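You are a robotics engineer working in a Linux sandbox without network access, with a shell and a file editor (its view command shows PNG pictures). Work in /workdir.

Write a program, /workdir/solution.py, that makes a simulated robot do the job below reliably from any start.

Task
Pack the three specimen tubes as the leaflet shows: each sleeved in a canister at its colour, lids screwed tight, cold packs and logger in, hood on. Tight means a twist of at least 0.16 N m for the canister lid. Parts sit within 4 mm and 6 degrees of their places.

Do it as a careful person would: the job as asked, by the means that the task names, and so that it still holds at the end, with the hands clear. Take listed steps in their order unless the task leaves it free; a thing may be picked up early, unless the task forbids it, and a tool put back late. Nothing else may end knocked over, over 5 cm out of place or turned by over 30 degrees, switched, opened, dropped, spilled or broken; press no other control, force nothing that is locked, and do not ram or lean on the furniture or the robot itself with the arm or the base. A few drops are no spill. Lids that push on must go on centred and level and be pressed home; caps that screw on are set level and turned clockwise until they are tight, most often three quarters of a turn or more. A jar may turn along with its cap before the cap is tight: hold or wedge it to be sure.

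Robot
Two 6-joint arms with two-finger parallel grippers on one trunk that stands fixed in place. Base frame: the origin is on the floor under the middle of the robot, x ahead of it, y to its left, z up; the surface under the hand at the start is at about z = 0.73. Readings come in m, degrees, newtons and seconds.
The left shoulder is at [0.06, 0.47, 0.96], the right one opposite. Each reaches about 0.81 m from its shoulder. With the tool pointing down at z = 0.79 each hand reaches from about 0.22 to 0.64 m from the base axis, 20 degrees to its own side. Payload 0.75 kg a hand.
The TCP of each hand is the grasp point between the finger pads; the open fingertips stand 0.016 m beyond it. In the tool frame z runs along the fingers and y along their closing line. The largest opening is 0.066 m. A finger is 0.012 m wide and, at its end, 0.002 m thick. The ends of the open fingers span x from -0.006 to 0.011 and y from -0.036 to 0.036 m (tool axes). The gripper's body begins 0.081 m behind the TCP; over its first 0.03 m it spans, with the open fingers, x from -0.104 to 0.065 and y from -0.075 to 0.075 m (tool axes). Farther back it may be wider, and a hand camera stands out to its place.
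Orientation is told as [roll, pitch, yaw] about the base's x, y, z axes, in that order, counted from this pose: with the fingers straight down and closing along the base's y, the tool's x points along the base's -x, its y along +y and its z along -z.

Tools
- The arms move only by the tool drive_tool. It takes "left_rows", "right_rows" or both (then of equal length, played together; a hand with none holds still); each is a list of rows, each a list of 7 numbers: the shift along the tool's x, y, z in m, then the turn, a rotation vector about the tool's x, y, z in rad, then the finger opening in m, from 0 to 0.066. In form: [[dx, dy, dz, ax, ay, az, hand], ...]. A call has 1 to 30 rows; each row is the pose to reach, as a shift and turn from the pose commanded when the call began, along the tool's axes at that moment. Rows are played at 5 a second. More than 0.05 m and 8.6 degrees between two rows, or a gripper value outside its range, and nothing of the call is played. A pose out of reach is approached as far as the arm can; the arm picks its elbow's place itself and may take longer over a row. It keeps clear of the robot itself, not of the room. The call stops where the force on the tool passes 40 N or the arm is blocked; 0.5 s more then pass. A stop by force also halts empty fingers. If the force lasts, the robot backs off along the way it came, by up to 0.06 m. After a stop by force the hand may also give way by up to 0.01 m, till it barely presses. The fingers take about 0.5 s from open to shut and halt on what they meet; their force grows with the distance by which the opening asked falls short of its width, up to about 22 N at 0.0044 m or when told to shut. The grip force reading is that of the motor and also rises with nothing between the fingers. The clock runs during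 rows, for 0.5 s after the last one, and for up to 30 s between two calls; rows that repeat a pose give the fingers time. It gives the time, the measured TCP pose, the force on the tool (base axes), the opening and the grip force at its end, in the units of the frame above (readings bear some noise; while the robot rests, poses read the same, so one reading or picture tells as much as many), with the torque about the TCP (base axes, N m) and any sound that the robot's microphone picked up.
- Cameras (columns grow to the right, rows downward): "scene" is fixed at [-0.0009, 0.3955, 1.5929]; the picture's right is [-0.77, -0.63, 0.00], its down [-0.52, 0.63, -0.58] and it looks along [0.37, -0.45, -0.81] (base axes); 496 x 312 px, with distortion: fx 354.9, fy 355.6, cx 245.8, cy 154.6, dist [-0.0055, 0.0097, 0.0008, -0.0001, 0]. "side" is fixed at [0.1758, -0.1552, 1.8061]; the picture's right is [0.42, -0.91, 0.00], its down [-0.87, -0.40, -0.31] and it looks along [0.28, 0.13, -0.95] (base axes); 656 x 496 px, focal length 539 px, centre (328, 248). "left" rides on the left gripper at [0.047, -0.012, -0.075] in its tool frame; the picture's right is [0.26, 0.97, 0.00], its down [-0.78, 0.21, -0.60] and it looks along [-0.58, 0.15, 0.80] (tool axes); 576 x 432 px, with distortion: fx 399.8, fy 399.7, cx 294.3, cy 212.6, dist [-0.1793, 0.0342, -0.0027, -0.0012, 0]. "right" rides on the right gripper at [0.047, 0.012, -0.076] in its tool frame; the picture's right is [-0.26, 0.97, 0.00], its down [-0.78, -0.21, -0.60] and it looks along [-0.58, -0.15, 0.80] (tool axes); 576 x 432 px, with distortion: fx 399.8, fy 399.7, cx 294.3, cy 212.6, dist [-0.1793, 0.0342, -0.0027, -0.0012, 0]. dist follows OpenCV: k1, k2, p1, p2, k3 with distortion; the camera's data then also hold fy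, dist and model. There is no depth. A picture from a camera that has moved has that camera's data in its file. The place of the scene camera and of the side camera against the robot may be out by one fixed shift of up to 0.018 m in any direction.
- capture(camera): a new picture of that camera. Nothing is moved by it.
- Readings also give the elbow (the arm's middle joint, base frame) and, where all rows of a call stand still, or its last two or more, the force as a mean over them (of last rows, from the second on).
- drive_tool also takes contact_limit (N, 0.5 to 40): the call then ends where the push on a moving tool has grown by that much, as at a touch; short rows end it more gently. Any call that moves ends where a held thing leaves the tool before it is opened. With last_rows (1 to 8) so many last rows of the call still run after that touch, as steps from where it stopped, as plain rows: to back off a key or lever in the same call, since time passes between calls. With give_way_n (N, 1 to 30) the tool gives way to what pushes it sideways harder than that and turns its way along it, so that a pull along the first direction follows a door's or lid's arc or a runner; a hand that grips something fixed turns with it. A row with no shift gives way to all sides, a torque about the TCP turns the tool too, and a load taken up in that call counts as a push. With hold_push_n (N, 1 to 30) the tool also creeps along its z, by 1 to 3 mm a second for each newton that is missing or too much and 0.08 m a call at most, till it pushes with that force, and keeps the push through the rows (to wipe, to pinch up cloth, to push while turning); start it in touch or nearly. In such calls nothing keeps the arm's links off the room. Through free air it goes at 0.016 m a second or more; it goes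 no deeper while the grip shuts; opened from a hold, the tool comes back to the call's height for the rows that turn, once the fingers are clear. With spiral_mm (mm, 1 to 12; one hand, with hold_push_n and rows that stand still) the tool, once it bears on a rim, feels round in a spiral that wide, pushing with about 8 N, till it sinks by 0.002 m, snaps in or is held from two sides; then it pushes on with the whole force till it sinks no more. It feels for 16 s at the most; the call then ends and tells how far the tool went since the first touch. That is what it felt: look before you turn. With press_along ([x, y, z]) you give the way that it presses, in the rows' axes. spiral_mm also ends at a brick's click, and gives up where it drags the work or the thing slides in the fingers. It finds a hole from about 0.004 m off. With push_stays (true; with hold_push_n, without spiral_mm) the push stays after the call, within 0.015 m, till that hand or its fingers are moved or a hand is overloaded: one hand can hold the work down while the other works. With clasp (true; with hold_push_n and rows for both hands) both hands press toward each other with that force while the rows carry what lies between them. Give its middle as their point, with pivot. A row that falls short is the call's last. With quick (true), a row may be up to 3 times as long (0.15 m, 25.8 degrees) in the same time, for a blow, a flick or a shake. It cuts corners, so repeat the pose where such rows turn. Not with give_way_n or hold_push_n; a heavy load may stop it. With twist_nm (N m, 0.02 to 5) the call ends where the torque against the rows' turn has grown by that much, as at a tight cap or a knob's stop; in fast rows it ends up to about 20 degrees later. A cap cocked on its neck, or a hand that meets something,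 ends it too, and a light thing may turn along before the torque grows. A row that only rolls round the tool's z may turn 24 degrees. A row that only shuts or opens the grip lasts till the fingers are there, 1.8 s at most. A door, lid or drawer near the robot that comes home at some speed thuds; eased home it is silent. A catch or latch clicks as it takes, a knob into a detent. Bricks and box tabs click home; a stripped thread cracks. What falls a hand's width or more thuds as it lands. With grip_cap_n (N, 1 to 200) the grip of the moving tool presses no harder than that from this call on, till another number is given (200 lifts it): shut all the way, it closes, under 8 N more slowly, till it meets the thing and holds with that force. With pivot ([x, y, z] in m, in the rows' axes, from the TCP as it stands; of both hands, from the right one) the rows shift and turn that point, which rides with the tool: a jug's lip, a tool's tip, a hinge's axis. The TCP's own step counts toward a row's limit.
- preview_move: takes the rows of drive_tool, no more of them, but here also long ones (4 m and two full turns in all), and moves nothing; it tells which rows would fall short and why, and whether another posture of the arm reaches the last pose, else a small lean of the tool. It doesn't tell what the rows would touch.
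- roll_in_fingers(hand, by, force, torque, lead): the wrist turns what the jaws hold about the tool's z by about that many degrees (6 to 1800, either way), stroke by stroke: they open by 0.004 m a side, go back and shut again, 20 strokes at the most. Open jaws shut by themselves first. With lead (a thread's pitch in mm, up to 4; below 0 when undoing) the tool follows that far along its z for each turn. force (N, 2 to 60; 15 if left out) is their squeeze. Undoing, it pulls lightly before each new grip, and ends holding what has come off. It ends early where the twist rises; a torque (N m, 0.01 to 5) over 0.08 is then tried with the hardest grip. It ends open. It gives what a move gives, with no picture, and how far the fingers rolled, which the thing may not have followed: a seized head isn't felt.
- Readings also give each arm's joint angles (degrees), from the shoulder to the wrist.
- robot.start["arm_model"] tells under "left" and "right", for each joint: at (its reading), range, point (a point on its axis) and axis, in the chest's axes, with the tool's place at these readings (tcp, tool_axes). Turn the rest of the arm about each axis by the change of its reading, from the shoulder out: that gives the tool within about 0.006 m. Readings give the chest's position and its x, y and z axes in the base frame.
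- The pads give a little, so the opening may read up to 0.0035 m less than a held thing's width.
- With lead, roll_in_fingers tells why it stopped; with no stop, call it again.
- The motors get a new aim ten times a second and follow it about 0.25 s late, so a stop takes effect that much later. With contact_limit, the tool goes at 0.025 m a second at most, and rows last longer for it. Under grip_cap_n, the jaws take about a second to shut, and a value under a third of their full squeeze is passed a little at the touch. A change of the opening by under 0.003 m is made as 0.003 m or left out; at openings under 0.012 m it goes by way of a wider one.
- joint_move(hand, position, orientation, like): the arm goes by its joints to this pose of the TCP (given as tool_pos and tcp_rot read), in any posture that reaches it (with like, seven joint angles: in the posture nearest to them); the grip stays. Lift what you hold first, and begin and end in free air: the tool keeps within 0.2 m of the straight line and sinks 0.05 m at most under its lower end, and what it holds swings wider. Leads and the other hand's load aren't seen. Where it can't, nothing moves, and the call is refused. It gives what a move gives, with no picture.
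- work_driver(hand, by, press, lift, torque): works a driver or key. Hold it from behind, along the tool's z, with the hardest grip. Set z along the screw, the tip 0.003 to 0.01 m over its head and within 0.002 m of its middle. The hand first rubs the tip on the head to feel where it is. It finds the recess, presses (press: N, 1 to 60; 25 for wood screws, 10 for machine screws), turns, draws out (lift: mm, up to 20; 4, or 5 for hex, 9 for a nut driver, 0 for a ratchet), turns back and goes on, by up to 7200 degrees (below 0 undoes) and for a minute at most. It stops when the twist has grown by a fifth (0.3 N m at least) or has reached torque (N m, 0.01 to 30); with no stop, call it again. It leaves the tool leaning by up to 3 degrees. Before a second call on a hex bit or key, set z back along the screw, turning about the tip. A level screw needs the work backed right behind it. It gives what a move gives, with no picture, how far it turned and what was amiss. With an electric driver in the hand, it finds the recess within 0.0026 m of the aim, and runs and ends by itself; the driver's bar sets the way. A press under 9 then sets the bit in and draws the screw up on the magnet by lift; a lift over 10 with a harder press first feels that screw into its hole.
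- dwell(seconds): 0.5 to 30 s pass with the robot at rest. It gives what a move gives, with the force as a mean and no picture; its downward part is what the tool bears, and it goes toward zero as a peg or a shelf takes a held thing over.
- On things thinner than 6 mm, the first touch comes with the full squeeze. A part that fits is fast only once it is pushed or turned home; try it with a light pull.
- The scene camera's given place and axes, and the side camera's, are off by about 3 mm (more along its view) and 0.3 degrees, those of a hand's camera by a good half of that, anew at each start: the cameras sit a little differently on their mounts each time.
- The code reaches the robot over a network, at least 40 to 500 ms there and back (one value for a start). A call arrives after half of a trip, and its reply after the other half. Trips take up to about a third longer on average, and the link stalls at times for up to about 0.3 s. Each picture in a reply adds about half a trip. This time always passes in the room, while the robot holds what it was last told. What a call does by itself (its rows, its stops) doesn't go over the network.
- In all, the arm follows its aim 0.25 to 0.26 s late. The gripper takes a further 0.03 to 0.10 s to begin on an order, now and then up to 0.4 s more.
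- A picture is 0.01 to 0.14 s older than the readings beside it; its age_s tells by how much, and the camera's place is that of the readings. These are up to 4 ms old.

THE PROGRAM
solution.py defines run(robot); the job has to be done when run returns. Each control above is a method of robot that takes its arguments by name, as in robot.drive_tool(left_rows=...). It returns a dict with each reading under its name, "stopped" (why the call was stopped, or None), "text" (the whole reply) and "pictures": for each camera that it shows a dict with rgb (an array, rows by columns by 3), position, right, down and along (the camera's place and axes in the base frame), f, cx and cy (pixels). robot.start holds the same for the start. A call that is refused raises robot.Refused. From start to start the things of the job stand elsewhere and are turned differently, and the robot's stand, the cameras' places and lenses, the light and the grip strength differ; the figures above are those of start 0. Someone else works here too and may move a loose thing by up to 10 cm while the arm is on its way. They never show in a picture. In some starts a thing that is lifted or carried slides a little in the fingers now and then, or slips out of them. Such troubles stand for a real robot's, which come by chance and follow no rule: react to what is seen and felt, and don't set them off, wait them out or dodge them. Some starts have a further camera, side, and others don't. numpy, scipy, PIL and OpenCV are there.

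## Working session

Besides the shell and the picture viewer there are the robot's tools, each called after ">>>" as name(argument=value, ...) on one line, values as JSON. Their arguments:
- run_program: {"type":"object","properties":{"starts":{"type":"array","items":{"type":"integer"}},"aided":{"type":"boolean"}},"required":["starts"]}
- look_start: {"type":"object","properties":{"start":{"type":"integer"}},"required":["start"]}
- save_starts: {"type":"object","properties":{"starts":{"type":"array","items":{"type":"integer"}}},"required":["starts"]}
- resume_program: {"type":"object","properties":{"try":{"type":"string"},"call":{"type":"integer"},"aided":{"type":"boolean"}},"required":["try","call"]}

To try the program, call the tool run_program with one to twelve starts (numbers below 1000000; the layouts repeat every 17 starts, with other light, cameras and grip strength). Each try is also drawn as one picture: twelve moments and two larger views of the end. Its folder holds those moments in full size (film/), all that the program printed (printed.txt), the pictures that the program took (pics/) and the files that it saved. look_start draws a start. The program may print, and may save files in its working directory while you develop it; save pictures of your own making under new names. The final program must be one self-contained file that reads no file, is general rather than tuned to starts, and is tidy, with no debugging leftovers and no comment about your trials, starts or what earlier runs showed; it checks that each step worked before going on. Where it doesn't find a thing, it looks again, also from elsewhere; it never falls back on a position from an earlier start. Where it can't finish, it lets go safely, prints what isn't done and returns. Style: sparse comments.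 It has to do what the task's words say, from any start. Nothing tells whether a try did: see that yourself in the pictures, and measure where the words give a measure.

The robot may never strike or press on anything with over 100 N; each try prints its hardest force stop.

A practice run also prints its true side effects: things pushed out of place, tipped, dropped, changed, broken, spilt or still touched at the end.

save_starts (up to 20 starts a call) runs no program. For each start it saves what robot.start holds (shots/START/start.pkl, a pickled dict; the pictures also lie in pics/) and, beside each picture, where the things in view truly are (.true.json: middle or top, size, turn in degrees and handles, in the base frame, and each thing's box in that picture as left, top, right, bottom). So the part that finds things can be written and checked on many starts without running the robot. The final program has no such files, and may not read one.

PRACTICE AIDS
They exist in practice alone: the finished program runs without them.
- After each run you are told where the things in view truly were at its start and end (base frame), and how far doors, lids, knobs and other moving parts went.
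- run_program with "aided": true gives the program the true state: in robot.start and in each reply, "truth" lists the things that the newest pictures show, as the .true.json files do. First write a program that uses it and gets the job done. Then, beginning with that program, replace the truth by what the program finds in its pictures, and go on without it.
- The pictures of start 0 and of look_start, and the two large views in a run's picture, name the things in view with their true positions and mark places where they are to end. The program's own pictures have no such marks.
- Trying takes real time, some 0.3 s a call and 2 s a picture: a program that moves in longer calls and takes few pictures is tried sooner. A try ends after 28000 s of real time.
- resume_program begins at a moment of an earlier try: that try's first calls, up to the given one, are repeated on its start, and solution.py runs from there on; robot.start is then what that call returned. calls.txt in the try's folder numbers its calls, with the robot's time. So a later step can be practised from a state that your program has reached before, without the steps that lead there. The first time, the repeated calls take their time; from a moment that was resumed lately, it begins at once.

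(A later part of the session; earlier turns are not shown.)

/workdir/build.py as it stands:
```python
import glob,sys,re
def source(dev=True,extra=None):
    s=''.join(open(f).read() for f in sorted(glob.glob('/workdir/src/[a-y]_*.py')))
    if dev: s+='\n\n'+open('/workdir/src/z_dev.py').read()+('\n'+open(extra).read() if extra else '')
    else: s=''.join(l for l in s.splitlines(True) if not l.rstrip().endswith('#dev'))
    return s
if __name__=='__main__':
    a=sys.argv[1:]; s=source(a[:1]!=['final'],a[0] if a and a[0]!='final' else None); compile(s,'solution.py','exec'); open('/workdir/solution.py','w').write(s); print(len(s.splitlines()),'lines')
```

```bash
cd /workdir && cat src/d_arm.py src/z_dev.py dry.py
```

```text
# ---------------------------------------------------------------- one arm: its calibration and its motion

FULL_OPEN = 0.066
SAG_PER_NM = vec(0, 0.155, 0.157, 0.55, 0.3, 0.3) * DEG
FRICTION = vec(0.15, 0.2, 0.4, 0.16, 0.17, 0.18) * DEG
FRICTION_PER_NM = vec(0, 0.08, 0, 0, 0, 0) * DEG
MODEL_DOUBT = np.r_[[0.015] * 3, vec(0.5, 0.5, 1.5, 1, 0.7, 0.7, 3, 2.5, 2.5) * DEG, [0.002] * 3, [0.2 * DEG] * 3]
LINK_RADII = np.r_[[0.05] * 4, [0.045] * 7, 0.04, 0.04]


def covariance(shift, turn):
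    """From spreads in mm and degrees, each one number or three."""
    return np.diag(np.r_[np.ones(3) * shift * MM, np.ones(3) * turn * DEG] ** 2)


VIEW_NOISE = covariance(0.35, 0.08)


def eased(n):
    t = np.arange(1, n + 1) / n
    return t * t * (3 - 2 * t)


class Arm:
    """Joint angles q are as read; the true tool pose is base * fk(q + bias), learnt from the hand camera."""

    def __init__(self, robot, name, world):
        self.robot, self.name = robot, name
        self.side = 1 if name == 'left' else -1
        self.shoulder = pose((0.06, 0.47 * self.side, 0.96))
        self.opening, self.part, self.hold, self.first_hold = FULL_OPEN, None, None, None
        self.read(robot.start)
        self.command, self.adrift = self.reading, True
        self.sag, self.friction = np.zeros(6), FRICTION
        self.read_mount = inv(self.reading) @ Picture(robot.start['pictures'][name]).read
        self.given_base = inv(world) @ self.shoulder
        self.base, self.bias, self.mount = self.given_base, np.zeros(6), self.read_mount
        self.doubt, self.views = np.diag(MODEL_DOUBT ** 2), []
        self.home = ik(pose((0.2, -0.04 * self.side, 0.12), leaning(0, 0)))
        self.other = None

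    def read(self, reply):
        a, flip = np.asarray(reply[self.name + '_joint angles']), -self.side
        self.q = vec(flip * a[0], a[1], a[3] - 90, flip * a[4], a[5], flip * a[6]) * DEG
        self.width = reply[self.name + '_width']
        self.force = np.asarray(reply[self.name + '_wrist_force'])
        self.moment = np.asarray(reply[self.name + '_moment'])
        self.reading = pose(reply[self.name + '_tool_pos'], from_rpy(reply[self.name + '_tcp_rot']))
        self.sharpen(self.reading, 0.04)

    def sharpen(self, reading, turn):
        """Takes the rounding out of the joint angles with the help of a tool pose."""
        T, points, axes = chain(self.q)
        J, W = twists(axes, points, T[:3, 3]), np.linalg.inv(covariance(0.05, turn))
        miss = gap(inv(self.shoulder) @ reading, T)
        self.q = self.q + np.linalg.solve(J.T @ W @ J + np.eye(6) / (0.04 * DEG) ** 2, J.T @ W @ miss)
        if self.part and self.part.holder is self:
            self.part.T = self.tool() @ self.hold

    def tool(self, q=None):
        return self.base @ fk((self.q if q is None else q) + self.bias)

    def solve(self, T):
        """Joint angles for tool poses; nan where there are none."""
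        q = ik(inv(self.base) @ T) - self.bias
        return np.where(((q > Q_LOW) & (q < Q_HIGH)).all(-1, keepdims=True), q, np.nan)

    def camera(self, q):
        """The camera's pose and how it changes with the calibration."""
        T, points, axes = chain(q + self.bias)
        T = self.base @ T @ self.mount
        at, R = T[:3, 3], T[:3, :3]
        return T, np.hstack([np.eye(6)[:, :3], twists(EYE, self.base[:3, 3], at),
                             twists(axes @ self.base[:3, :3].T, apply(self.base, points), at), np.kron(np.eye(2), R)])

    def learn(self, q, T, information, slope):
        """Adds a view whose edges put the camera near T, and fits the calibration to all views."""
        damp = np.linalg.inv(np.eye(6) + information @ VIEW_NOISE)
        A, b = damp @ information, damp @ slope
        self.views.append((q, T, A, b, np.linalg.pinv(A + 1e-3 * np.eye(6))))
        for rounds in range(4 if len(self.views) < 10 else 1):
            hessian = np.diag(MODEL_DOUBT ** -2)
            gradient = -hessian @ np.r_[gap(self.base, self.given_base), self.bias,
                                        gap(inv(self.read_mount) @ self.mount, pose())]
            for k, (q, T, A, b, spread) in enumerate(self.views):
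                expected, H = self.camera(q)
                pull = b - A @ gap(expected, T)
                fresh = rounds == 0 and k == len(self.views) - 1
                weight = 1 if fresh else 1 / (1 + pull @ spread @ pull / 40)
                hessian, gradient = hessian + weight * H.T @ A @ H, gradient + weight * H.T @ pull
            self.doubt = np.linalg.inv(hessian)
            step = self.doubt @ gradient
            self.base, self.bias = nudged(self.base, step[:6]), self.bias + step[6:12]
            self.mount = self.mount @ pose(step[12:15], rot(step[15:]))

    def links(self, q):
        """Centres of spheres of LINK_RADII along the arm."""
        T, points, _ = chain(q + self.bias)
        elbow, wrist = points[..., 2:3, :], points[..., 3:4, :]
        t = np.linspace(0, 1, 7)[:, None]
        return apply(self.base, np.concatenate([elbow * vec(0.3, 0.5, 0.7, 0.85)[:, None], elbow + t * (wrist - elbow),
                                                wrist + vec(0.035, 0.07)[:, None] * T[..., None, :3, 2]], -2))

    def spheres(self, q, opening, hold=None, kind=None):
        """Points and radii that stand for the arm, its gripper and what it holds."""
        pts = [finger_points(opening), PALM] + ([apply(hold, kind.skin)] if kind else [])
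        radii = np.concatenate([np.full(len(p), r) for p, r in zip(pts, (0, 5 * MM, 0))] + [LINK_RADII])
        return np.concatenate([apply(self.tool(q), np.vstack(pts)), self.links(q)], -2), radii

    def bodies(self, q=None, opening=None, grow=0.0):
        """The gripper and the links as bodies."""
        q = self.q if q is None else q
        links = self.links(q)
        found = [Body(gripper_shape(round(self.width if opening is None else opening, 3), grow), self.tool(q))]
        for a, b in ((self.base[:3, 3], links[4]), (links[4], links[10])):
            link = Shape([Solid(rect(90, 90), -45, norm(b - a) / MM + 45, SLATE)])
            found.append(Body(link, pose(a, levelled(pose(), unit(b - a))[:3, :3].T)))
        return found

    def aims(self, q, ways):
        """The joint commands that bring soft, sticking joints to q, as they move the given ways."""
        torques = weight_torques(q, self.part.kind.mass if self.part else 0.0)
        return q - SAG_PER_NM * torques - self.sag + ways * (self.friction + FRICTION_PER_NM * np.abs(torques))

    def call(self, control, **options):
        try:
            reply = getattr(self.robot, control)(**options)
        except self.robot.Refused as refusal:
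            raise Setback(f'{control} was refused: {refusal}') from refusal
        self.read(reply)
        self.other.read(reply)
        return reply

    def lose_track(self):
        self.command, self.adrift = self.shoulder @ fk(self.aims(self.q, 0)), True

    def regain_track(self):
        """In free air, makes the commanded pose known again; rows are counted from it."""
        if self.adrift:
            q = np.clip(self.q, Q_LOW, Q_HIGH - vec(0, 1, 0, 0, 0, 0) * DEG)
            command = self.shoulder @ fk(self.aims(q, 0))
            like = np.insert(q / DEG * vec(-self.side, 1, 1, -self.side, 1, -self.side) + (0, 0, 90, 0, 0, 0), 2, 0)
            self.call('joint_move', hand=self.name, position=command[:3, 3].tolist(),
                      orientation=to_rpy(command[:3, :3]).tolist(), like=like.tolist())
            self.command, self.adrift = command, False

    def send(self, commands, **options):
        """Plays commanded poses (base frame); returns why they were cut short, or None."""
        while len(commands):
            local = inv(self.command) @ commands[:30]
            rows = np.c_[local[:, :3, 3], rotvec(local[:, :3, :3]), np.full(len(local), self.opening)]
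            rows = rows[:1 + np.argmax(np.r_[norm(rows[1:, 3:6]) > 2.8, True])]
            stopped = self.call('drive_tool', **{self.name + '_rows': rows.tolist()}, **options)['stopped']
            if stopped:
                self.lose_track()
                return stopped
            self.command, commands = commands[len(rows) - 1], commands[len(rows):]
        return None

    def play(self, path, free=False, **options):
        """Follows joint angles, one set to a row; in free air it learns how the joints fall short."""
        full = np.vstack([self.q, path])
        ways = np.tanh(np.diff(full, axis=0) / (0.015 * DEG))
        ways[-1] = np.tanh((path[-1] - full[max(len(path) - 3, 0)]) / (0.03 * DEG))
        aims = self.aims(path, ways)
        filled = [self.command]
        for command in self.shoulder @ fk(np.vstack([aims, aims[-1], self.aims(path[-1], 0)])):
            d = gap(command, filled[-1])
            n = int(max(norm(d[:3]) / 0.049, norm(d[3:]) / (8.4 * DEG))) + 1
            filled += [nudged(filled[-1], d * k / n) for k in range(1, n)] + [command]
        stopped = self.send(np.array(filled[1:]), **options)
        if free and not stopped and not self.adrift:
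            error = np.clip(self.q - path[-1], -0.4 * DEG, 0.4 * DEG) * (np.abs(path[-1] - full[0]) > 0.5 * DEG)
            note('servo', self.name, (self.q - path[-1]) / DEG, ways[-1].round(), mmdeg(gap(self.tool(), self.tool(path[-1]))))  #dev
            self.sag, self.friction = self.sag + 0.1 * error, self.friction - 0.08 * error * ways[-1]
        return stopped

    def set_fingers(self, opening, squeeze=200):
        self.opening = float(np.clip(opening, 0, FULL_OPEN))
        return self.send(np.array([self.command] * (2 if opening else 5)), grip_cap_n=squeeze)

    def swing(self, a, b, step=0.036):
        """Rows along a straight line in joint space."""
        T = fk(a + np.linspace(0, 1, 7)[:, None] * (b - a))
        length = max(norm(np.diff(T[:, :3, 3], axis=0)).max() * 6, 0.25 * np.abs(b - a).max(),
                     0.32 * 6 * norm(rotvec(T[1:, :3, :3] @ T[:-1, :3, :3].swapaxes(1, 2))).max())
        return a + eased(int(1.4 * length / step) + 2)[:, None] * (b - a)

    def line(self, A, B, step=0.012):
        """Rows along a straight line of the tool; they hold nan where it is out of reach."""
        d = gap(B, A)
        n = int(1.4 * max(norm(d[:3]), 0.32 * norm(d[3:])) / step) + 2
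        return self.solve(np.array([nudged(A, d * t) for t in eased(n)]))

    def glide(self, T, step=0.012, **options):
        path = self.line(self.tool(), T, step)
        if np.isnan(path[-1]).any():
            raise Setback(f'out of the {self.name} arm\'s reach')
        return self.play(path[~np.isnan(path).any(1)], **options)

    def trail(self, poses, step):
        """Goes through tool poses in straight lines, in one call."""
        path = np.vstack([self.line(A, B, step) for A, B in zip([self.tool()] + poses, poses)])
        if np.isnan(path).any():
            raise Setback(f'out of the {self.name} arm\'s reach')
        return self.play(path)

    def take(self, part):
        """Notes that the fingers hold a part as it now stands."""
        self.hold = inv(self.tool()) @ part.T
        self.first_hold = self.first_hold if self.part is part else self.hold
        self.part, part.holder = part, self

    def give_up(self):
        if self.part.holder is self:
            self.part.holder = None
        self.part = self.hold = None

    def miss(self, T, point):
        """How far a point that rides with the tool is from where the tool pose T would have it."""
        return apply(T, point) - apply(self.tool(), point)

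    def settle(self, T, point=vec(0, 0, 0), tolerance=1.0 * MM):
        """Goes to T in free air, and again while a point that rides with the tool is not where T has it."""
        for _ in range(3):
            stopped = self.glide(T, 0.008, free=True)
            note('settle', self.name, (self.miss(T, point) / MM).round(1))  #dev
            if stopped or norm(self.miss(T, point) * (1, 1, 0.4)) < tolerance:
                break
        return stopped
# ---- dev only
import pickle, time, os, sys
np.set_printoptions(precision=2, suppress=True, linewidth=200)
NOTES = []
def note(*a):
    s = ' '.join(str(x) for x in a); NOTES.append(s)
    if os.environ.get('V'): print(s)
def show(T):
    e = Rotation.from_matrix(T[:3, :3])
    return '(%.1f %.1f %.1f | yaw %.1f tilt %.1f)' % (*(T[:3, 3] / MM), math.atan2(T[1, 0], T[0, 0]) / DEG, between(T[:3, 2], EZ) / DEG)
def mmdeg(d): return np.round(np.r_[d[:3] / MM, d[3:] / DEG], 1)
def overlay(sight, pic, chosen=None, s=1.5):
    im = cv2.resize(pic.rgb[..., ::-1].copy(), None, fx=s, fy=s, interpolation=cv2.INTER_CUBIC)
    B = sight.bodies(pic, *(chosen or []))
    for ch, col in ((sight.fixtures, (255, 255, 0)), (chosen or sight.parts, (255, 0, 255))):
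        if ch:
            for u in Outline(pic, B, ch, 4.0).uv: cv2.circle(im, tuple(np.round(((u + 0.5) * s - 0.5) * 8).astype(int).tolist()), 6, col, -1, cv2.LINE_AA, 3)
    return im
class Rec:
    def __init__(self, robot):
        self.r, self.start, self.Refused, self.log = robot, robot.start, robot.Refused, []
    def __getattr__(self, name):
        def f(**k):
            try: rep = getattr(self.r, name)(**k)
            except self.Refused as e:
                self.log.append((name, k, str(e))); note('REFUSED', name, e); raise
            c = dict(rep); c['pictures'] = {n: {a: b for a, b in p.items() if a != 'rgb'} for n, p in (rep.get('pictures') or {}).items()}
            self.log.append((name, k, c)); NOTES.append('#%d %s %s' % (len(self.log), name, k.get('camera') or rep.get('stopped') or ''))
            return rep
        return f
class Done(BaseException): pass
class Replay:
    class Refused(Exception): pass
    def __init__(self, folder):
        import glob
        self.start, self.log = pickle.load(open(folder + '/log.pkl', 'rb')); self.i = 0
        files = sorted(glob.glob(folder + '/pics/*.png'), key=lambda f: int(f.split('/')[-1].split('_')[0]))
        files = [f for f in files if not f.split('/')[-1].startswith('000_')]
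        self.files = dict(zip([i for i, l in enumerate(self.log) if l[0] == 'capture'], files)); self.stop = 1e9
    def reply(self, i):
        n, k, rep = self.log[i]
        if n == 'capture': rep['pictures'][k['camera']]['rgb'] = cv2.imread(self.files[i])[..., ::-1]
        return rep
    def __getattr__(self, name):
        def f(**k):
            if self.i >= min(len(self.log), self.stop): raise Done('end')
            n, k0, rep = self.log[self.i]
            if n != name or set(k) != set(k0): raise Done('diverged at %d: %s %s vs %s %s' % (self.i + 1, name, list(k), n, list(k0)))
            self.i += 1
            if isinstance(rep, str): raise self.Refused(rep)
            return self.reply(self.i - 1)
        return f
def recorded(main):
    def run(robot):
        import traceback
        r = Rec(robot); t = time.process_time()
        try: main(r)
        except Exception as e: print('CRASH', repr(e)[:100]); NOTES.append(traceback.format_exc())
        finally:
            pickle.dump((dict(robot.start), r.log), open('log.pkl', 'wb')); open('notes.txt', 'w').write('\n'.join(NOTES) + '\n')
            print('cpu %.0f' % (time.process_time() - t), 'setbacks', sum('SETBACK' in n for n in NOTES))
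    return run
if 'run' in globals(): run_final = run; run = recorded(run)
# planner dry run on true layouts with ideal kinematics
import build,dev,sys,time; exec(build.source())
class R: pass
def world(s):
    r=R(); r.start=dev.start(s); o=dev.off(s)+[.455,-.07,.73]; W=pose(o); S=Sight(); A=[Arm(r,h,W) for h in('left','right')]; A[0].other,A[1].other=A[1],A[0]
    for a in A: a.q=a.home
    K={'square':CANISTER,'sleeve':SLEEVE,'lid':LID,'pack':PACK,'logger':LOGGER,'hood':HOOD,**TUBES}
    for t in dev.truth(s):
        k=[K[w] for w in t['name'].split() if w in K][-1] if 'lid' not in t['name'] else LID
        T=pose(np.array(t['centre'])-o,rz(t['yaw']*DEG)@(rx(90*DEG) if t['tilt']>60 else EYE)); 
        if t['tilt']>60 and k is SLEEVE: T=pose(T[:3,3],rx(-90*DEG))
        S.parts.append(Part(k,T))
    for y in(.29,.2): S.parts.append(Part(LID,pose((-.135,y,.033))))
    return S,A
def goals(S):
    t=S.tray
    for p in POCKETS[::-1]: yield CANISTER,Goal(seat(p,CANISTER,24),.035,.012,t)
    for p in POCKETS[::-1]: yield SLEEVE,Goal(seat(p,SLEEVE,28),.063,.02,t)
    for p,c in list(zip(POCKETS,COLOURS))[::-1]: yield TUBES[c],Goal(seat(p,TUBES[c],34),.07,.02,t)
    for p in POCKETS[::-1]: yield LID,Goal(seat(p,LID,77),.047,0,t)
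    for p in sorted(SLOTS,key=lambda p:(-p[1],-p[0])): yield PACK,Goal(seat(p,PACK,24,ACROSS),.035,.02,t,lean=True)
    yield LOGGER,Goal(seat(LOGGER_SLOT,LOGGER,24,ACROSS),.035,.02,t)
    yield HOOD,Goal(seat((0,0),HOOD,44,ACROSS),.09,0,t)
for s in map(int,sys.argv[1:]) if __name__=='__main__' else ():
    S,A=world(s); P=Planner(S,A); P.unseen=[]; t0=time.time(); out=[]
    for kind,goal in goals(S):
        c=sorted([p for p in S.parts if p.kind is kind and not p.placed],key=lambda p:(abs(p.T[2,2])>.5 if kind is PACK else 0,abs(p.at[1]))); t=time.time()
        part=c[0]; txt=''
        d=lambda w:'%s%d'%(w.arm.name[0].upper(),between((w.T@w.grip)[:3,2],-EZ)/DEG)
        for leg in range(7):
            plan=P.plan(part,goal)
            if plan.take is None: txt+=' FAIL'; break
            a=plan.take.arm
            if not part.holder:
                txt+=' [%.1f]'%plan.cost*(leg==0)+d(plan.take); a.q=a.solve(shifted(plan.take.T@plan.take.grip,.04*EZ)); a.part,a.hold,part.holder,a.width=part,inv(plan.take.grip),a,plan.take.width; continue
            a.part=None
            if plan.meet: b=a.other; txt+='~'+d(plan.meet); b.part,b.hold,part.holder,b.width=part,inv(plan.meet.grip),b,plan.meet.width; continue
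            part.holder=None; part.T=plan.leave.goal.T; up=(plan.leave.T[2,3]-part.T[2,3])/MM; ln=between(plan.leave.T[:3,2],EZ)/DEG
            txt+='>'+d(plan.leave)+('+%d'%up if up>1 else '')+('/%d'%ln if ln>1 else '')
            if plan.leave.goal is goal: break
            txt+='(%d,%d)'%tuple(part.at[:2]/MM)
        part.T=goal.T; part.placed=True; part.holder=None
        for a in A: a.part=None
        out.append(kind.name[:3]+txt+(' %.0fs'%(time.time()-t) if time.time()-t>3 else ''))
    print(s,'%.0fs'%(time.time()-t0),'; '.join(out),flush=True)
```

```bash
cd /workdir && cat src/e_see.py
```

```text
# ---------------------------------------------------------------- seeing

TABLE_HEIGHT = 0.73
ZONE = np.array([[-0.275, -0.56], [0.15, 0.52]])
LEVELS = vec(0, MAT_TOP, RACK_FLOOR, TRAY_FLOOR, TRAY_TOP) * MM
LOOSE = covariance((3, 3, 3), (6, 6, 6))
SLID = covariance((2.5, 2.5, 0.2), (0.3, 0.3, 5))


def overhead(pic, xs, ys, z):
    """Pixels and tones of a level plane."""
    uv = pic.project(grid(xs, ys, [z])).reshape(len(xs), len(ys), 2)
    return uv, tone(pic.sample(uv)).astype(np.float32)


def find_bench(pic):
    """The world's pose in the base frame, from the green mat and the tray's holes, and how well they match."""
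    cell = 0.004
    xs, ys = np.arange(-0.1, 1.05, cell), np.arange(-0.9, 0.9, cell)
    uv, shade = overhead(pic, xs, ys, TABLE_HEIGHT + MAT_TOP * MM)
    green = np.clip((shade[..., 2] / 2 - 0.75 * shade[..., 1] - 0.05) / 0.06, 0, 1) * pic.within(uv)
    light = np.maximum(overhead(pic, xs, ys, TABLE_HEIGHT + TRAY_TOP * MM)[1][..., 0], 4.4)
    cells = grid(np.arange(-75, 76), np.arange(-125, 126), [0]) * cell
    best = (-1, None)
    for yaw in np.arange(-20, 20.1, 1) * DEG:
        local = cells @ rz(yaw)
        beyond = MAT.shape.solids[0].distance(local + MAT_TOP * MM * EZ)
        tray = (np.abs(local[:, :2]) < (0.074, 0.111)).all(1)
        mat = np.where(tray, -1.0, np.where(beyond < 1e-6, 1.0, -2.0 * (beyond < 0.05)))
        face = np.min([hole.distance(local[tray] + 0.05 * EZ) for hole in tray_shape(COLOURS).holes], 0) > 0.001
        holes = np.zeros(len(cells))
        holes[tray] = face - face.mean()
        mat, holes = (t.reshape(151, 251).astype(np.float32) for t in (mat, holes))
        score = (cv2.matchTemplate(green.astype(np.float32), mat, cv2.TM_CCORR) / np.sum(mat > 0)
                 + cv2.matchTemplate(light, holes, cv2.TM_CCORR) / np.sum(holes ** 2) / 2)
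        i, j = np.unravel_index(score.argmax(), score.shape)
        if score[i, j] > best[0]:
            best = (score[i, j], pose((xs[i + 75], ys[j + 125], TABLE_HEIGHT), rz(yaw)))
    return best[1], best[0]


def likeness(seen, expected):
    chroma = 0.16 + 0.3 * norm(expected[..., 1:])
    d = seen - expected
    light = d[..., 0] / np.where(d[..., 0] < 0, 0.8, 0.6)
    return np.exp(-0.5 * (light ** 2 + (norm(d[..., 1:]) / chroma) ** 2))


def resting(kind, up):
    T = levelled(pose(), up if up[2] > -1 else unit(up + 1e-9 * EY))
    return shifted(T, kind.height(T) * EZ)


def ground(xy):
    """Height of what a part would lie on."""
    x, y = xy[..., 0] / MM, xy[..., 1] / MM
    mat = (x > MAT_X[0]) & (x < MAT_X[1]) & (y > MAT_Y[0]) & (y < MAT_Y[1])
    return np.where((np.abs(x) < 76) & (np.abs(y) < 113), TRAY_TOP, mat * MAT_TOP) * MM


class Sight:
    """What is known of the bench, and the ways to learn more from pictures."""

    def __init__(self):
        self.tray = Body(tray_shape(COLOURS), slop=0.25 * MM)
        self.fixtures = [self.tray, MAT, TABLE] + RACKS
        self.parts = []
        self.stencils = {}

    def bodies(self, pic, *extra):
        return list(dict.fromkeys(self.fixtures + self.parts + pic.screens + list(extra)))

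    def look(self, arm):
        """A picture from the hand's camera, placed by the fixtures that it shows."""
        pic = Picture(arm.robot.capture(camera=arm.name)['pictures'][arm.name])
        arm.sharpen(pic.read @ inv(arm.read_mount), 0.01)
        self.place_camera(pic, arm)
        return pic

    def place_camera(self, pic, arm):
        pic.q = arm.q
        expected, H = arm.camera(arm.q)
        doubt = H @ arm.doubt @ H.T + VIEW_NOISE
        prior = np.linalg.inv(doubt)
        others = arm.other.bodies(grow=4.0)
        own = gripper_shape(round(arm.width, 3), 2.5)

        def put(T):
            pic.T, pic.screens = T, others + [Body(own, T @ inv(arm.mount))]

        put(expected)
        spread = pic.f[0] * (np.trace(doubt[3:, 3:]) + np.trace(doubt[:3, :3]) / 0.09) ** 0.5
        wide = spread > 10
        fits = []
        for T in self.sweep(pic, min(2 * spread, 72)) if wide else [expected]:
            put(T)
            stages = [covariance(5, 0.7), covariance(2.5, 0.3), covariance(1, 0.1)] if wide else [doubt]
            for stage in stages:
                outline = Outline(pic, self.bodies(pic), self.fixtures, 7.0)
                if len(outline) < 25:
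                    break
                d, A, support = align([(outline, -outline.rates(pic, pic.T[:3, 3]), pic)], prior,
                                      gap(pic.T, expected), stage)
                put(nudged(pic.T, d))
            else:
                fits.append((support.mean(), support.sum(), pic.T, A))
        pic.support, count, T, A = max(fits, key=lambda fit: fit[0], default=(0, 0, expected, None))
        pic.sure = pic.support > 0.4 and count > (60 if wide else 15)
        put(T if pic.sure else expected)
        if pic.sure:
            arm.learn(arm.q, T, A, prior @ gap(T, expected))

    def sweep(self, pic, reach):
        """The likeliest camera poses, by sliding and rolling the fixtures' outline over the picture."""
        outline = Outline(pic, self.bodies(pic), self.fixtures, 10.0)
        if len(outline) < 25:
            return []
        shade = tone(cv2.GaussianBlur(pic.rgb.astype(np.float32), (0, 0), 2)).astype(np.float32)
        slopes = [cv2.Sobel(shade, -1, 1, 0), cv2.Sobel(shade, -1, 0, 1)]
        shifts = grid(*[np.arange(-reach, reach + 1, 3)] * 2)
        found = []
        for roll in np.arange(-4, 4.1) * min(reach / 30, 2) * DEG:
            T = pic.T @ pose(R=rz(roll))
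            uv = pic.project(outline.pts, T)[:, None] + shifts
            rise = sum(np.einsum('nkc,nc->nk', pic.sample(uv, slope), unit(outline.step) * outline.normal[:, k:k + 1])
                       for k, slope in enumerate(slopes))
            score = (np.tanh(1.5 * rise) * pic.within(uv)).sum(0)
            du, dv = shifts[score.argmax()] / pic.f
            found.append((score.max(), T @ pose(R=ry(-du) @ rx(dv))))
        return [T for _, T in sorted(found, key=lambda f: -f[0])[:3]]

    def fit(self, part, pics, doubt, rounds=2):
        """Moves a part to where its edges show; returns how well they do on all sides of it."""
        start, prior = part.T, np.linalg.inv(doubt)
        for k in range(rounds):
            outlines = [(Outline(pic, self.bodies(pic, part), [part], 4.0), pic) for pic in pics]
            terms = [(o, o.rates(pic, part.at), pic) for o, pic in outlines if len(o) > 5]
            part.seen = sum(len(term[0]) for term in terms)
            if part.seen < 12:
                return 0.0
            d, A, support = align(terms, prior, gap(part.T, start), doubt * 0.3 ** k)
            part.T, part.doubt = nudged(part.T, d), np.linalg.inv(A + prior)
        support = support * np.concatenate([np.ones(len(o)) if pic.mask is None else
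                                            pic.sample(o.uv[None], pic.mask)[0] / 100 for o, _, pic in terms])
        outward = unit(np.vstack([J[:, :3] * np.sign(np.sum(J[:, :3] * (o.pts - part.at), 1))[:, None]
                                  for o, J, _ in terms])) @ part.T[:3, :3]
        sides = np.maximum(np.c_[outward, -outward], 0) ** 4
        shares = (support @ sides + support.mean()) / (sides.sum(0) + 1)
        return float(np.exp(np.log(shares + 1e-3).mean()))

    def colour_match(self, part, pics):
        """How well the pixels that a part should cover have its colours."""
        found = []
        for pic in pics:
            uv = pic.project(apply(part.T, part.shape.corners))
            uv = uv if uv.min() > -900 else np.array([(0, 0), (pic.w, pic.h)])
            lo, hi = np.maximum(uv.min(0), 2), np.minimum(uv.max(0), (pic.w - 3, pic.h - 3))
            if (hi - lo).min() > 4:
                uv = grid(*(np.linspace(a, b, 22) for a, b in zip(lo, hi)))
                bodies = self.bodies(pic, part)
                _, colour, who = trace(bodies, pic.T[:3, 3], pic.rays(uv))
                on = who == bodies.index(part)
                found.append(likeness(tone(pic.sample(uv[None])[0]), tone(colour))[on])
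        return np.concatenate(found).mean() if sum(map(len, found)) else 0.0

    def rest(self, part, pics):
        """Sets a part level on the surface under it where the pictures agree with that."""
        up = max(np.vstack([EYE, -EYE]), key=lambda axis: part.T[2, :3] @ axis)
        if part.kind.round and abs(up[2]) < 1:
            up = unit(part.T[2, :3] * (1, 1, 0))
        T = levelled(part.T, up)
        foot = T[2, 3] - part.kind.height(T)
        under = ground(apply(T, part.kind.skin * 0.8))
        sunk = [z for z in LEVELS[2:4] if any(norm(T[:2, 3] - vec(*p) * MM) < 0.004
                                              for p in (POCKETS + SLOTS + [LOGGER_SLOT] if z > 0.02 else
                                                        TUBE_HOLES + RACK_SLOTS + [STAND]))]
        floor = sunk[0] if sunk and foot < sunk[0] + 0.01 else under.max()
        tilt = between(part.T[2, :3], up)
        if abs(foot - floor) < 4 * MM and tilt < (5 if sunk or np.ptp(under) == 0 else 2.5) * DEG:
            part.T = shifted(T, (floor - foot) * EZ)
            return self.fit(part, pics, SLID)
        propped = np.ptp(under) > 0 or clearance(apply(part.T, part.kind.skin), 0.0, RACKS + [self.tray]
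                                                 + [p for p in self.parts if p is not part]) < 4 * MM
        return self.fit(part, pics, LOOSE * 0.3) * (0.9 if propped else 0.6)

    def judge(self, kind, T, pics):
        """A part fitted from a rough pose, and its merit."""
        part = Part(kind, T)
        if self.fit(part, pics, LOOSE, 2) < 0.25:
            return 0.0, part
        edges = self.rest(part, pics)
        return edges * self.colour_match(part, pics) ** 0.5 * min(1.0, part.seen / 40), part

    def merit(self, part, pics, doubt):
        return self.fit(part, pics, doubt, 3) * self.colour_match(part, pics) ** 0.15 * min(1.0, part.seen / 40)

    def best_fit(self, part, pics, starts, doubt, favour=0.04):
        """Fits a known part from each of some poses, until one does well; the first pose is favoured."""
        found = []
        for k, T in enumerate(starts):
            part.T = T
            merit = self.merit(part, pics, doubt)
            found.append((merit + favour * (k == 0), merit, part.T, part.seen))
            if found[-1][0] > 0.76:
                break
        _, merit, part.T, part.seen = max(found, key=lambda f: f[0])
        return merit

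    def follow(self, body, pics, doubt):
        """Updates the pose of something that can only have shifted a little."""
        T = body.T
        if self.fit(body, pics, doubt) < 0.4:
            body.T = T

    def gone(self, pic):
        """The loose parts whose places a picture shows without them."""
        found = []
        for part in self.parts:
            if not part.holder and not part.placed and pic.within(pic.project(part.at), 20):
                T = part.T
                merit = self.merit(part, [pic], SLID)
                if part.seen > 50 and merit < 0.2:
                    found.append(part)
                    note('gone', part.kind.name, show(T), round(merit, 2), part.seen)  #dev
                part.T = T
        return found

    def read_labels(self, pics):
        """The colours of the labels beside the three pockets."""
        def match(labels):
            spots = [grid(LABEL_X + vec(-3, 0, 3), y + vec(-10, 0, 10), [TRAY_TOP]) * MM for _, y in POCKETS]
            return sum(np.sum(pic.within(uv) * likeness(tone(pic.sample(uv)), tone(vec(*COLOURS[name]))))
                       for name, spot in zip(labels, spots) for pic in pics for uv in [pic.project(spot[None])])
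        labels = max(itertools.permutations(COLOURS), key=match)
        self.tray.shape = tray_shape(labels)
        return labels

    def judge_tilted(self, kind, T, pics):
        """As judge, but a part at the mat's edge may also lean outward."""
        found = [self.judge(kind, T, pics)]
        top = T[:3, 3] + kind.height(T) * EZ
        for outward in (EX, -EX, EY, -EY):
            if kind is not HOOD and ground(top - 0.05 * outward) > ground(top + 0.01 * outward) == 0:
                leant = turned(shifted(T, (0.004 - ground(top)) * EZ), top, rot(np.cross(EZ, outward) * 13 * DEG))
                found += [self.judge(kind, leant @ pose(R=rz(yaw * DEG)), pics)
                          for yaw in ((0, 30, 60) if kind is CANISTER and T[2, 2] > 0.5 else (0,))]
        return max(found, key=lambda j: j[0])

    def stencil(self, kind, up):
        """Pairs of points across the edges of a resting part as seen from above, their tones and their height."""
        key = (kind.name, tuple(up))
        if key not in self.stencils:
            above = Picture(dict(rgb=np.zeros((400, 400, 3)), f=1200, cx=200, cy=200, position=EZ,
                                 right=EX, down=-EY, along=-EZ))
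            part = Part(kind, resting(kind, up))
            outline = Outline(above, [part, Body(MAT.shape, pose(-MAT_TOP * MM * EZ), 0.0)], [part], 3.0)
            outline.keep(norm(outline.pts[:, :2]) < 0.06)
            outline.keep(np.linspace(0, len(outline) - 1, 24).astype(int))
            across = outline.normal[:, None] * (1, -1) * vec(-2.5, 2.5)[:, None] * MM
            self.stencils[key] = (outline.pts[:, None, :2] + across, outline.sides, outline.inner,
                                  np.median(outline.pts[:, 2]))
        return self.stencils[key]

    def unexplained(self, pic):
        """A mask of the picture that is low on known edges and parts, and nil where something is in the way."""
        bodies = self.bodies(pic)
        uv = grid(np.arange(3, pic.h, 6), np.arange(3, pic.w, 6))[:, ::-1]
        who = trace(bodies, pic.T[:3, 3], pic.rays(uv))[2]
        worth = np.array([0 if b.slop is None else 50 if b in self.parts else 100 for b in bodies] + [100], np.uint8)
        mask = cv2.resize(worth[who].reshape(pic.h // 6, -1), (pic.w, pic.h), interpolation=cv2.INTER_NEAREST)
        for u, v in Outline(pic, bodies, self.fixtures, 4.0).uv:
            cv2.circle(mask, (round(u), round(v)), 3, 50, -1)
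        return mask

    def seeds(self, kind, up, pic, box, floor):
        """Scores and rough poses at which a picture may show a part that rests this way up."""
        pts, tones, inner, height = self.stencil(kind, up)
        cell, rim = 0.002, 33
        xs, ys = (np.arange(a - rim * cell, b + rim * cell, cell) for a, b in box.T)
        uv, shade = overhead(pic, xs, ys, floor + height)
        worth, shade = (pic.sample(uv, pic.mask) * pic.within(uv)).ravel() / 100, shade.reshape(-1, 3)
        distinct, which = np.unique(tones.reshape(-1, 3).round(1) * inner.reshape(-1, 1), axis=0, return_inverse=True)
        like = np.array([likeness(shade, t) ** 0.5 if t.any() else np.ones(len(shade)) for t in distinct], np.float32)
        which = which.reshape(-1, 2)
        cells = grid(np.arange(rim, len(xs) - rim), np.arange(rim, len(ys) - rim)) @ (len(ys), 1)
        cells = cells[pic.within(uv).ravel()[cells]]

        def scores(at, steps, picked):
            total = 0.0
            for (i, j), (a, b) in zip(steps[picked], which[picked]):
                edge = np.minimum(norm(shade[at + i] - shade[at + j]) / 0.35, 1)
                total = total + like[a, at + i] * like[b, at + j] * edge * np.minimum(worth[at + i], worth[at + j])
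            return total / len(steps[picked])

        found = []
        for yaw in np.arange(0, 1 if kind.round and up[2] else 90 if kind is CANISTER and up[2] else 180, 7.5) * DEG:
            steps = np.round(pts @ rz(yaw)[:2, :2].T / cell).astype(int) @ (len(ys), 1)
            colour = sum(like[a, cells + i] * like[b, cells + j] * worth[cells + i]
                         for (i, j), (a, b) in zip(steps[::4], which[::4]))
            best = cells[colour > 1.5]
            best = best[np.argsort(-scores(best, steps, slice(1, None, 4)))[:400]]
            score = scores(best, steps, slice(None))
            for k in np.argsort(-score)[:40]:
                xy = vec(xs[best[k] // len(ys)], ys[best[k] % len(ys)])
                if score[k] > 0.25 and abs(ground(xy) - floor) < 0.01:
                    found.append((score[k], xy, yaw, up))
        return found

    def overlaps(self, part, nest=()):
        core = apply(part.T, np.vstack([part.kind.skin * 0.6, np.zeros(3)]))
        return clearance(core, 0.0, [p for p in self.parts if p is not part and p not in nest]) < 0

    def adopt(self, judged, count, nest=()):
        found = []
        for merit, part in sorted(judged, key=lambda j: -j[0]):
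            if merit > 0.38 and len(found) < count and not self.overlaps(part, nest):
                self.parts.append(part)
                found.append(part)
                part.merit = merit  #dev
        return found

    def hunt(self, kind, count, pics, ups, box=ZONE):
        """Adds up to count parts of a kind that show in the pictures, resting one of these ways up."""
        on_tray = np.clip(box, (-0.08, -0.12), (0.08, 0.12))
        seeds = []
        for pic in pics:
            pic.mask = self.unexplained(pic)
            for up, (area, floor) in itertools.product(ups, ((box, 4 * MM), (on_tray, TRAY_TOP * MM))):
                seeds += self.seeds(kind, up, pic, area, floor)
        tried, judged = [], []
        for score, xy, yaw, up in sorted(seeds, key=lambda seed: -seed[0]):
            if len(tried) >= 3 * count + 2 * len(ups):
                break
            T = pose(np.r_[xy, ground(xy)], rz(yaw)) @ resting(kind, up)
            if any(u is up and norm(xy - at) < 0.02 for at, u in tried) or self.overlaps(Part(kind, T)):
                continue
            tried.append((xy, up))
            merit, part = self.judge_tilted(kind, T, pics)
            if merit > 0.15 and kind is not HOOD and (not up[2] or len(kind.turns) == 1):
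                turned_round = self.judge(kind, nudged(part.T, math.pi * np.eye(6)[5]), pics)
                note('  flip', round(merit, 2), round(turned_round[0], 2))  #dev
                merit, part = max((merit, part), turned_round, key=lambda j: j[0])
            judged.append((merit, part))
            note('seed', kind.name, up, round(score, 2), round(merit, 2), show(part.T))  #dev
        for pic in pics:
            pic.mask = None
        return self.adopt(judged, count)

    def hunt_at_home(self, kind, count, pics):
        places = [pose((x * MM, y * MM, RACK_FLOOR * MM + kind.half), ACROSS) for x, y in HOMES.get(kind, [])]
        judged = [self.judge(kind, T, pics) for T in places]
        note('homes', kind.name, [(round(m, 2), round(self.colour_match(p, pics), 2)) for m, p in judged])  #dev
        return self.adopt([(merit, part) for (merit, part), T in zip(judged, places)
                           if norm(part.at - T[:3, 3]) < 4 * MM and self.cap_colour(part, pics)], count)

    def hunt_below(self, lost, pics):
        """Adds a lost part again if it has dropped straight down, or into the place that it was meant for."""
        kind, found = lost.kind, []
        floor = lost.kind.height(lost.T) + MAT_TOP * MM
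        starts = [pose(np.r_[lost.at[:2], z], lost.T[:3, :3]) for z in np.arange(floor, lost.at[2] + 0.006, 0.008)[:12]]
        nest = [p for p in self.parts if p.placed and p.kind is not kind]
        for T in starts + ([lost.goal.seated(lost)] if lost.goal else []):
            part = Part(kind, T)
            merit = self.merit(part, pics, LOOSE) * self.colour_match(part, pics) ** 0.35
            holders = self.fixtures + [p for p in self.parts if not p.holder]
            if clearance(apply(part.T, kind.skin), 0.0, holders) < 3 * MM:
                found.append((merit, part))
        note('below', kind.name, [round(m, 2) for m, _ in found])  #dev
        return self.adopt(found, 1, nest)

    def cap_colour(self, part, pics):
        """Whether a tube's cap has the colour of its kind; true of other parts."""
        return part.kind not in TUBES.values() or part.kind is max(
            TUBES.values(), key=lambda kind: self.colour_match(Part(kind, part.T), pics))
```

View /workdir/start0/pics/000_side.png

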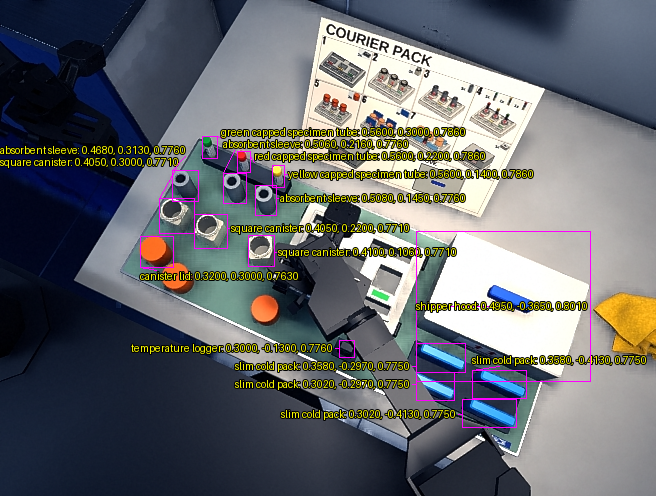

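```bash
cd /workdir && python build.py && cat n.sh && grep -n "truth" solution.py | head
```

```text
2358 lines
#!/bin/bash
grep -v '^#\|^servo\|^seed\|^homes\|flip\|^calib\|^move\|^found\|^settle\|^at grip' /workdir/runs/$1/notes.txt | sed 's/  */ /g'
```

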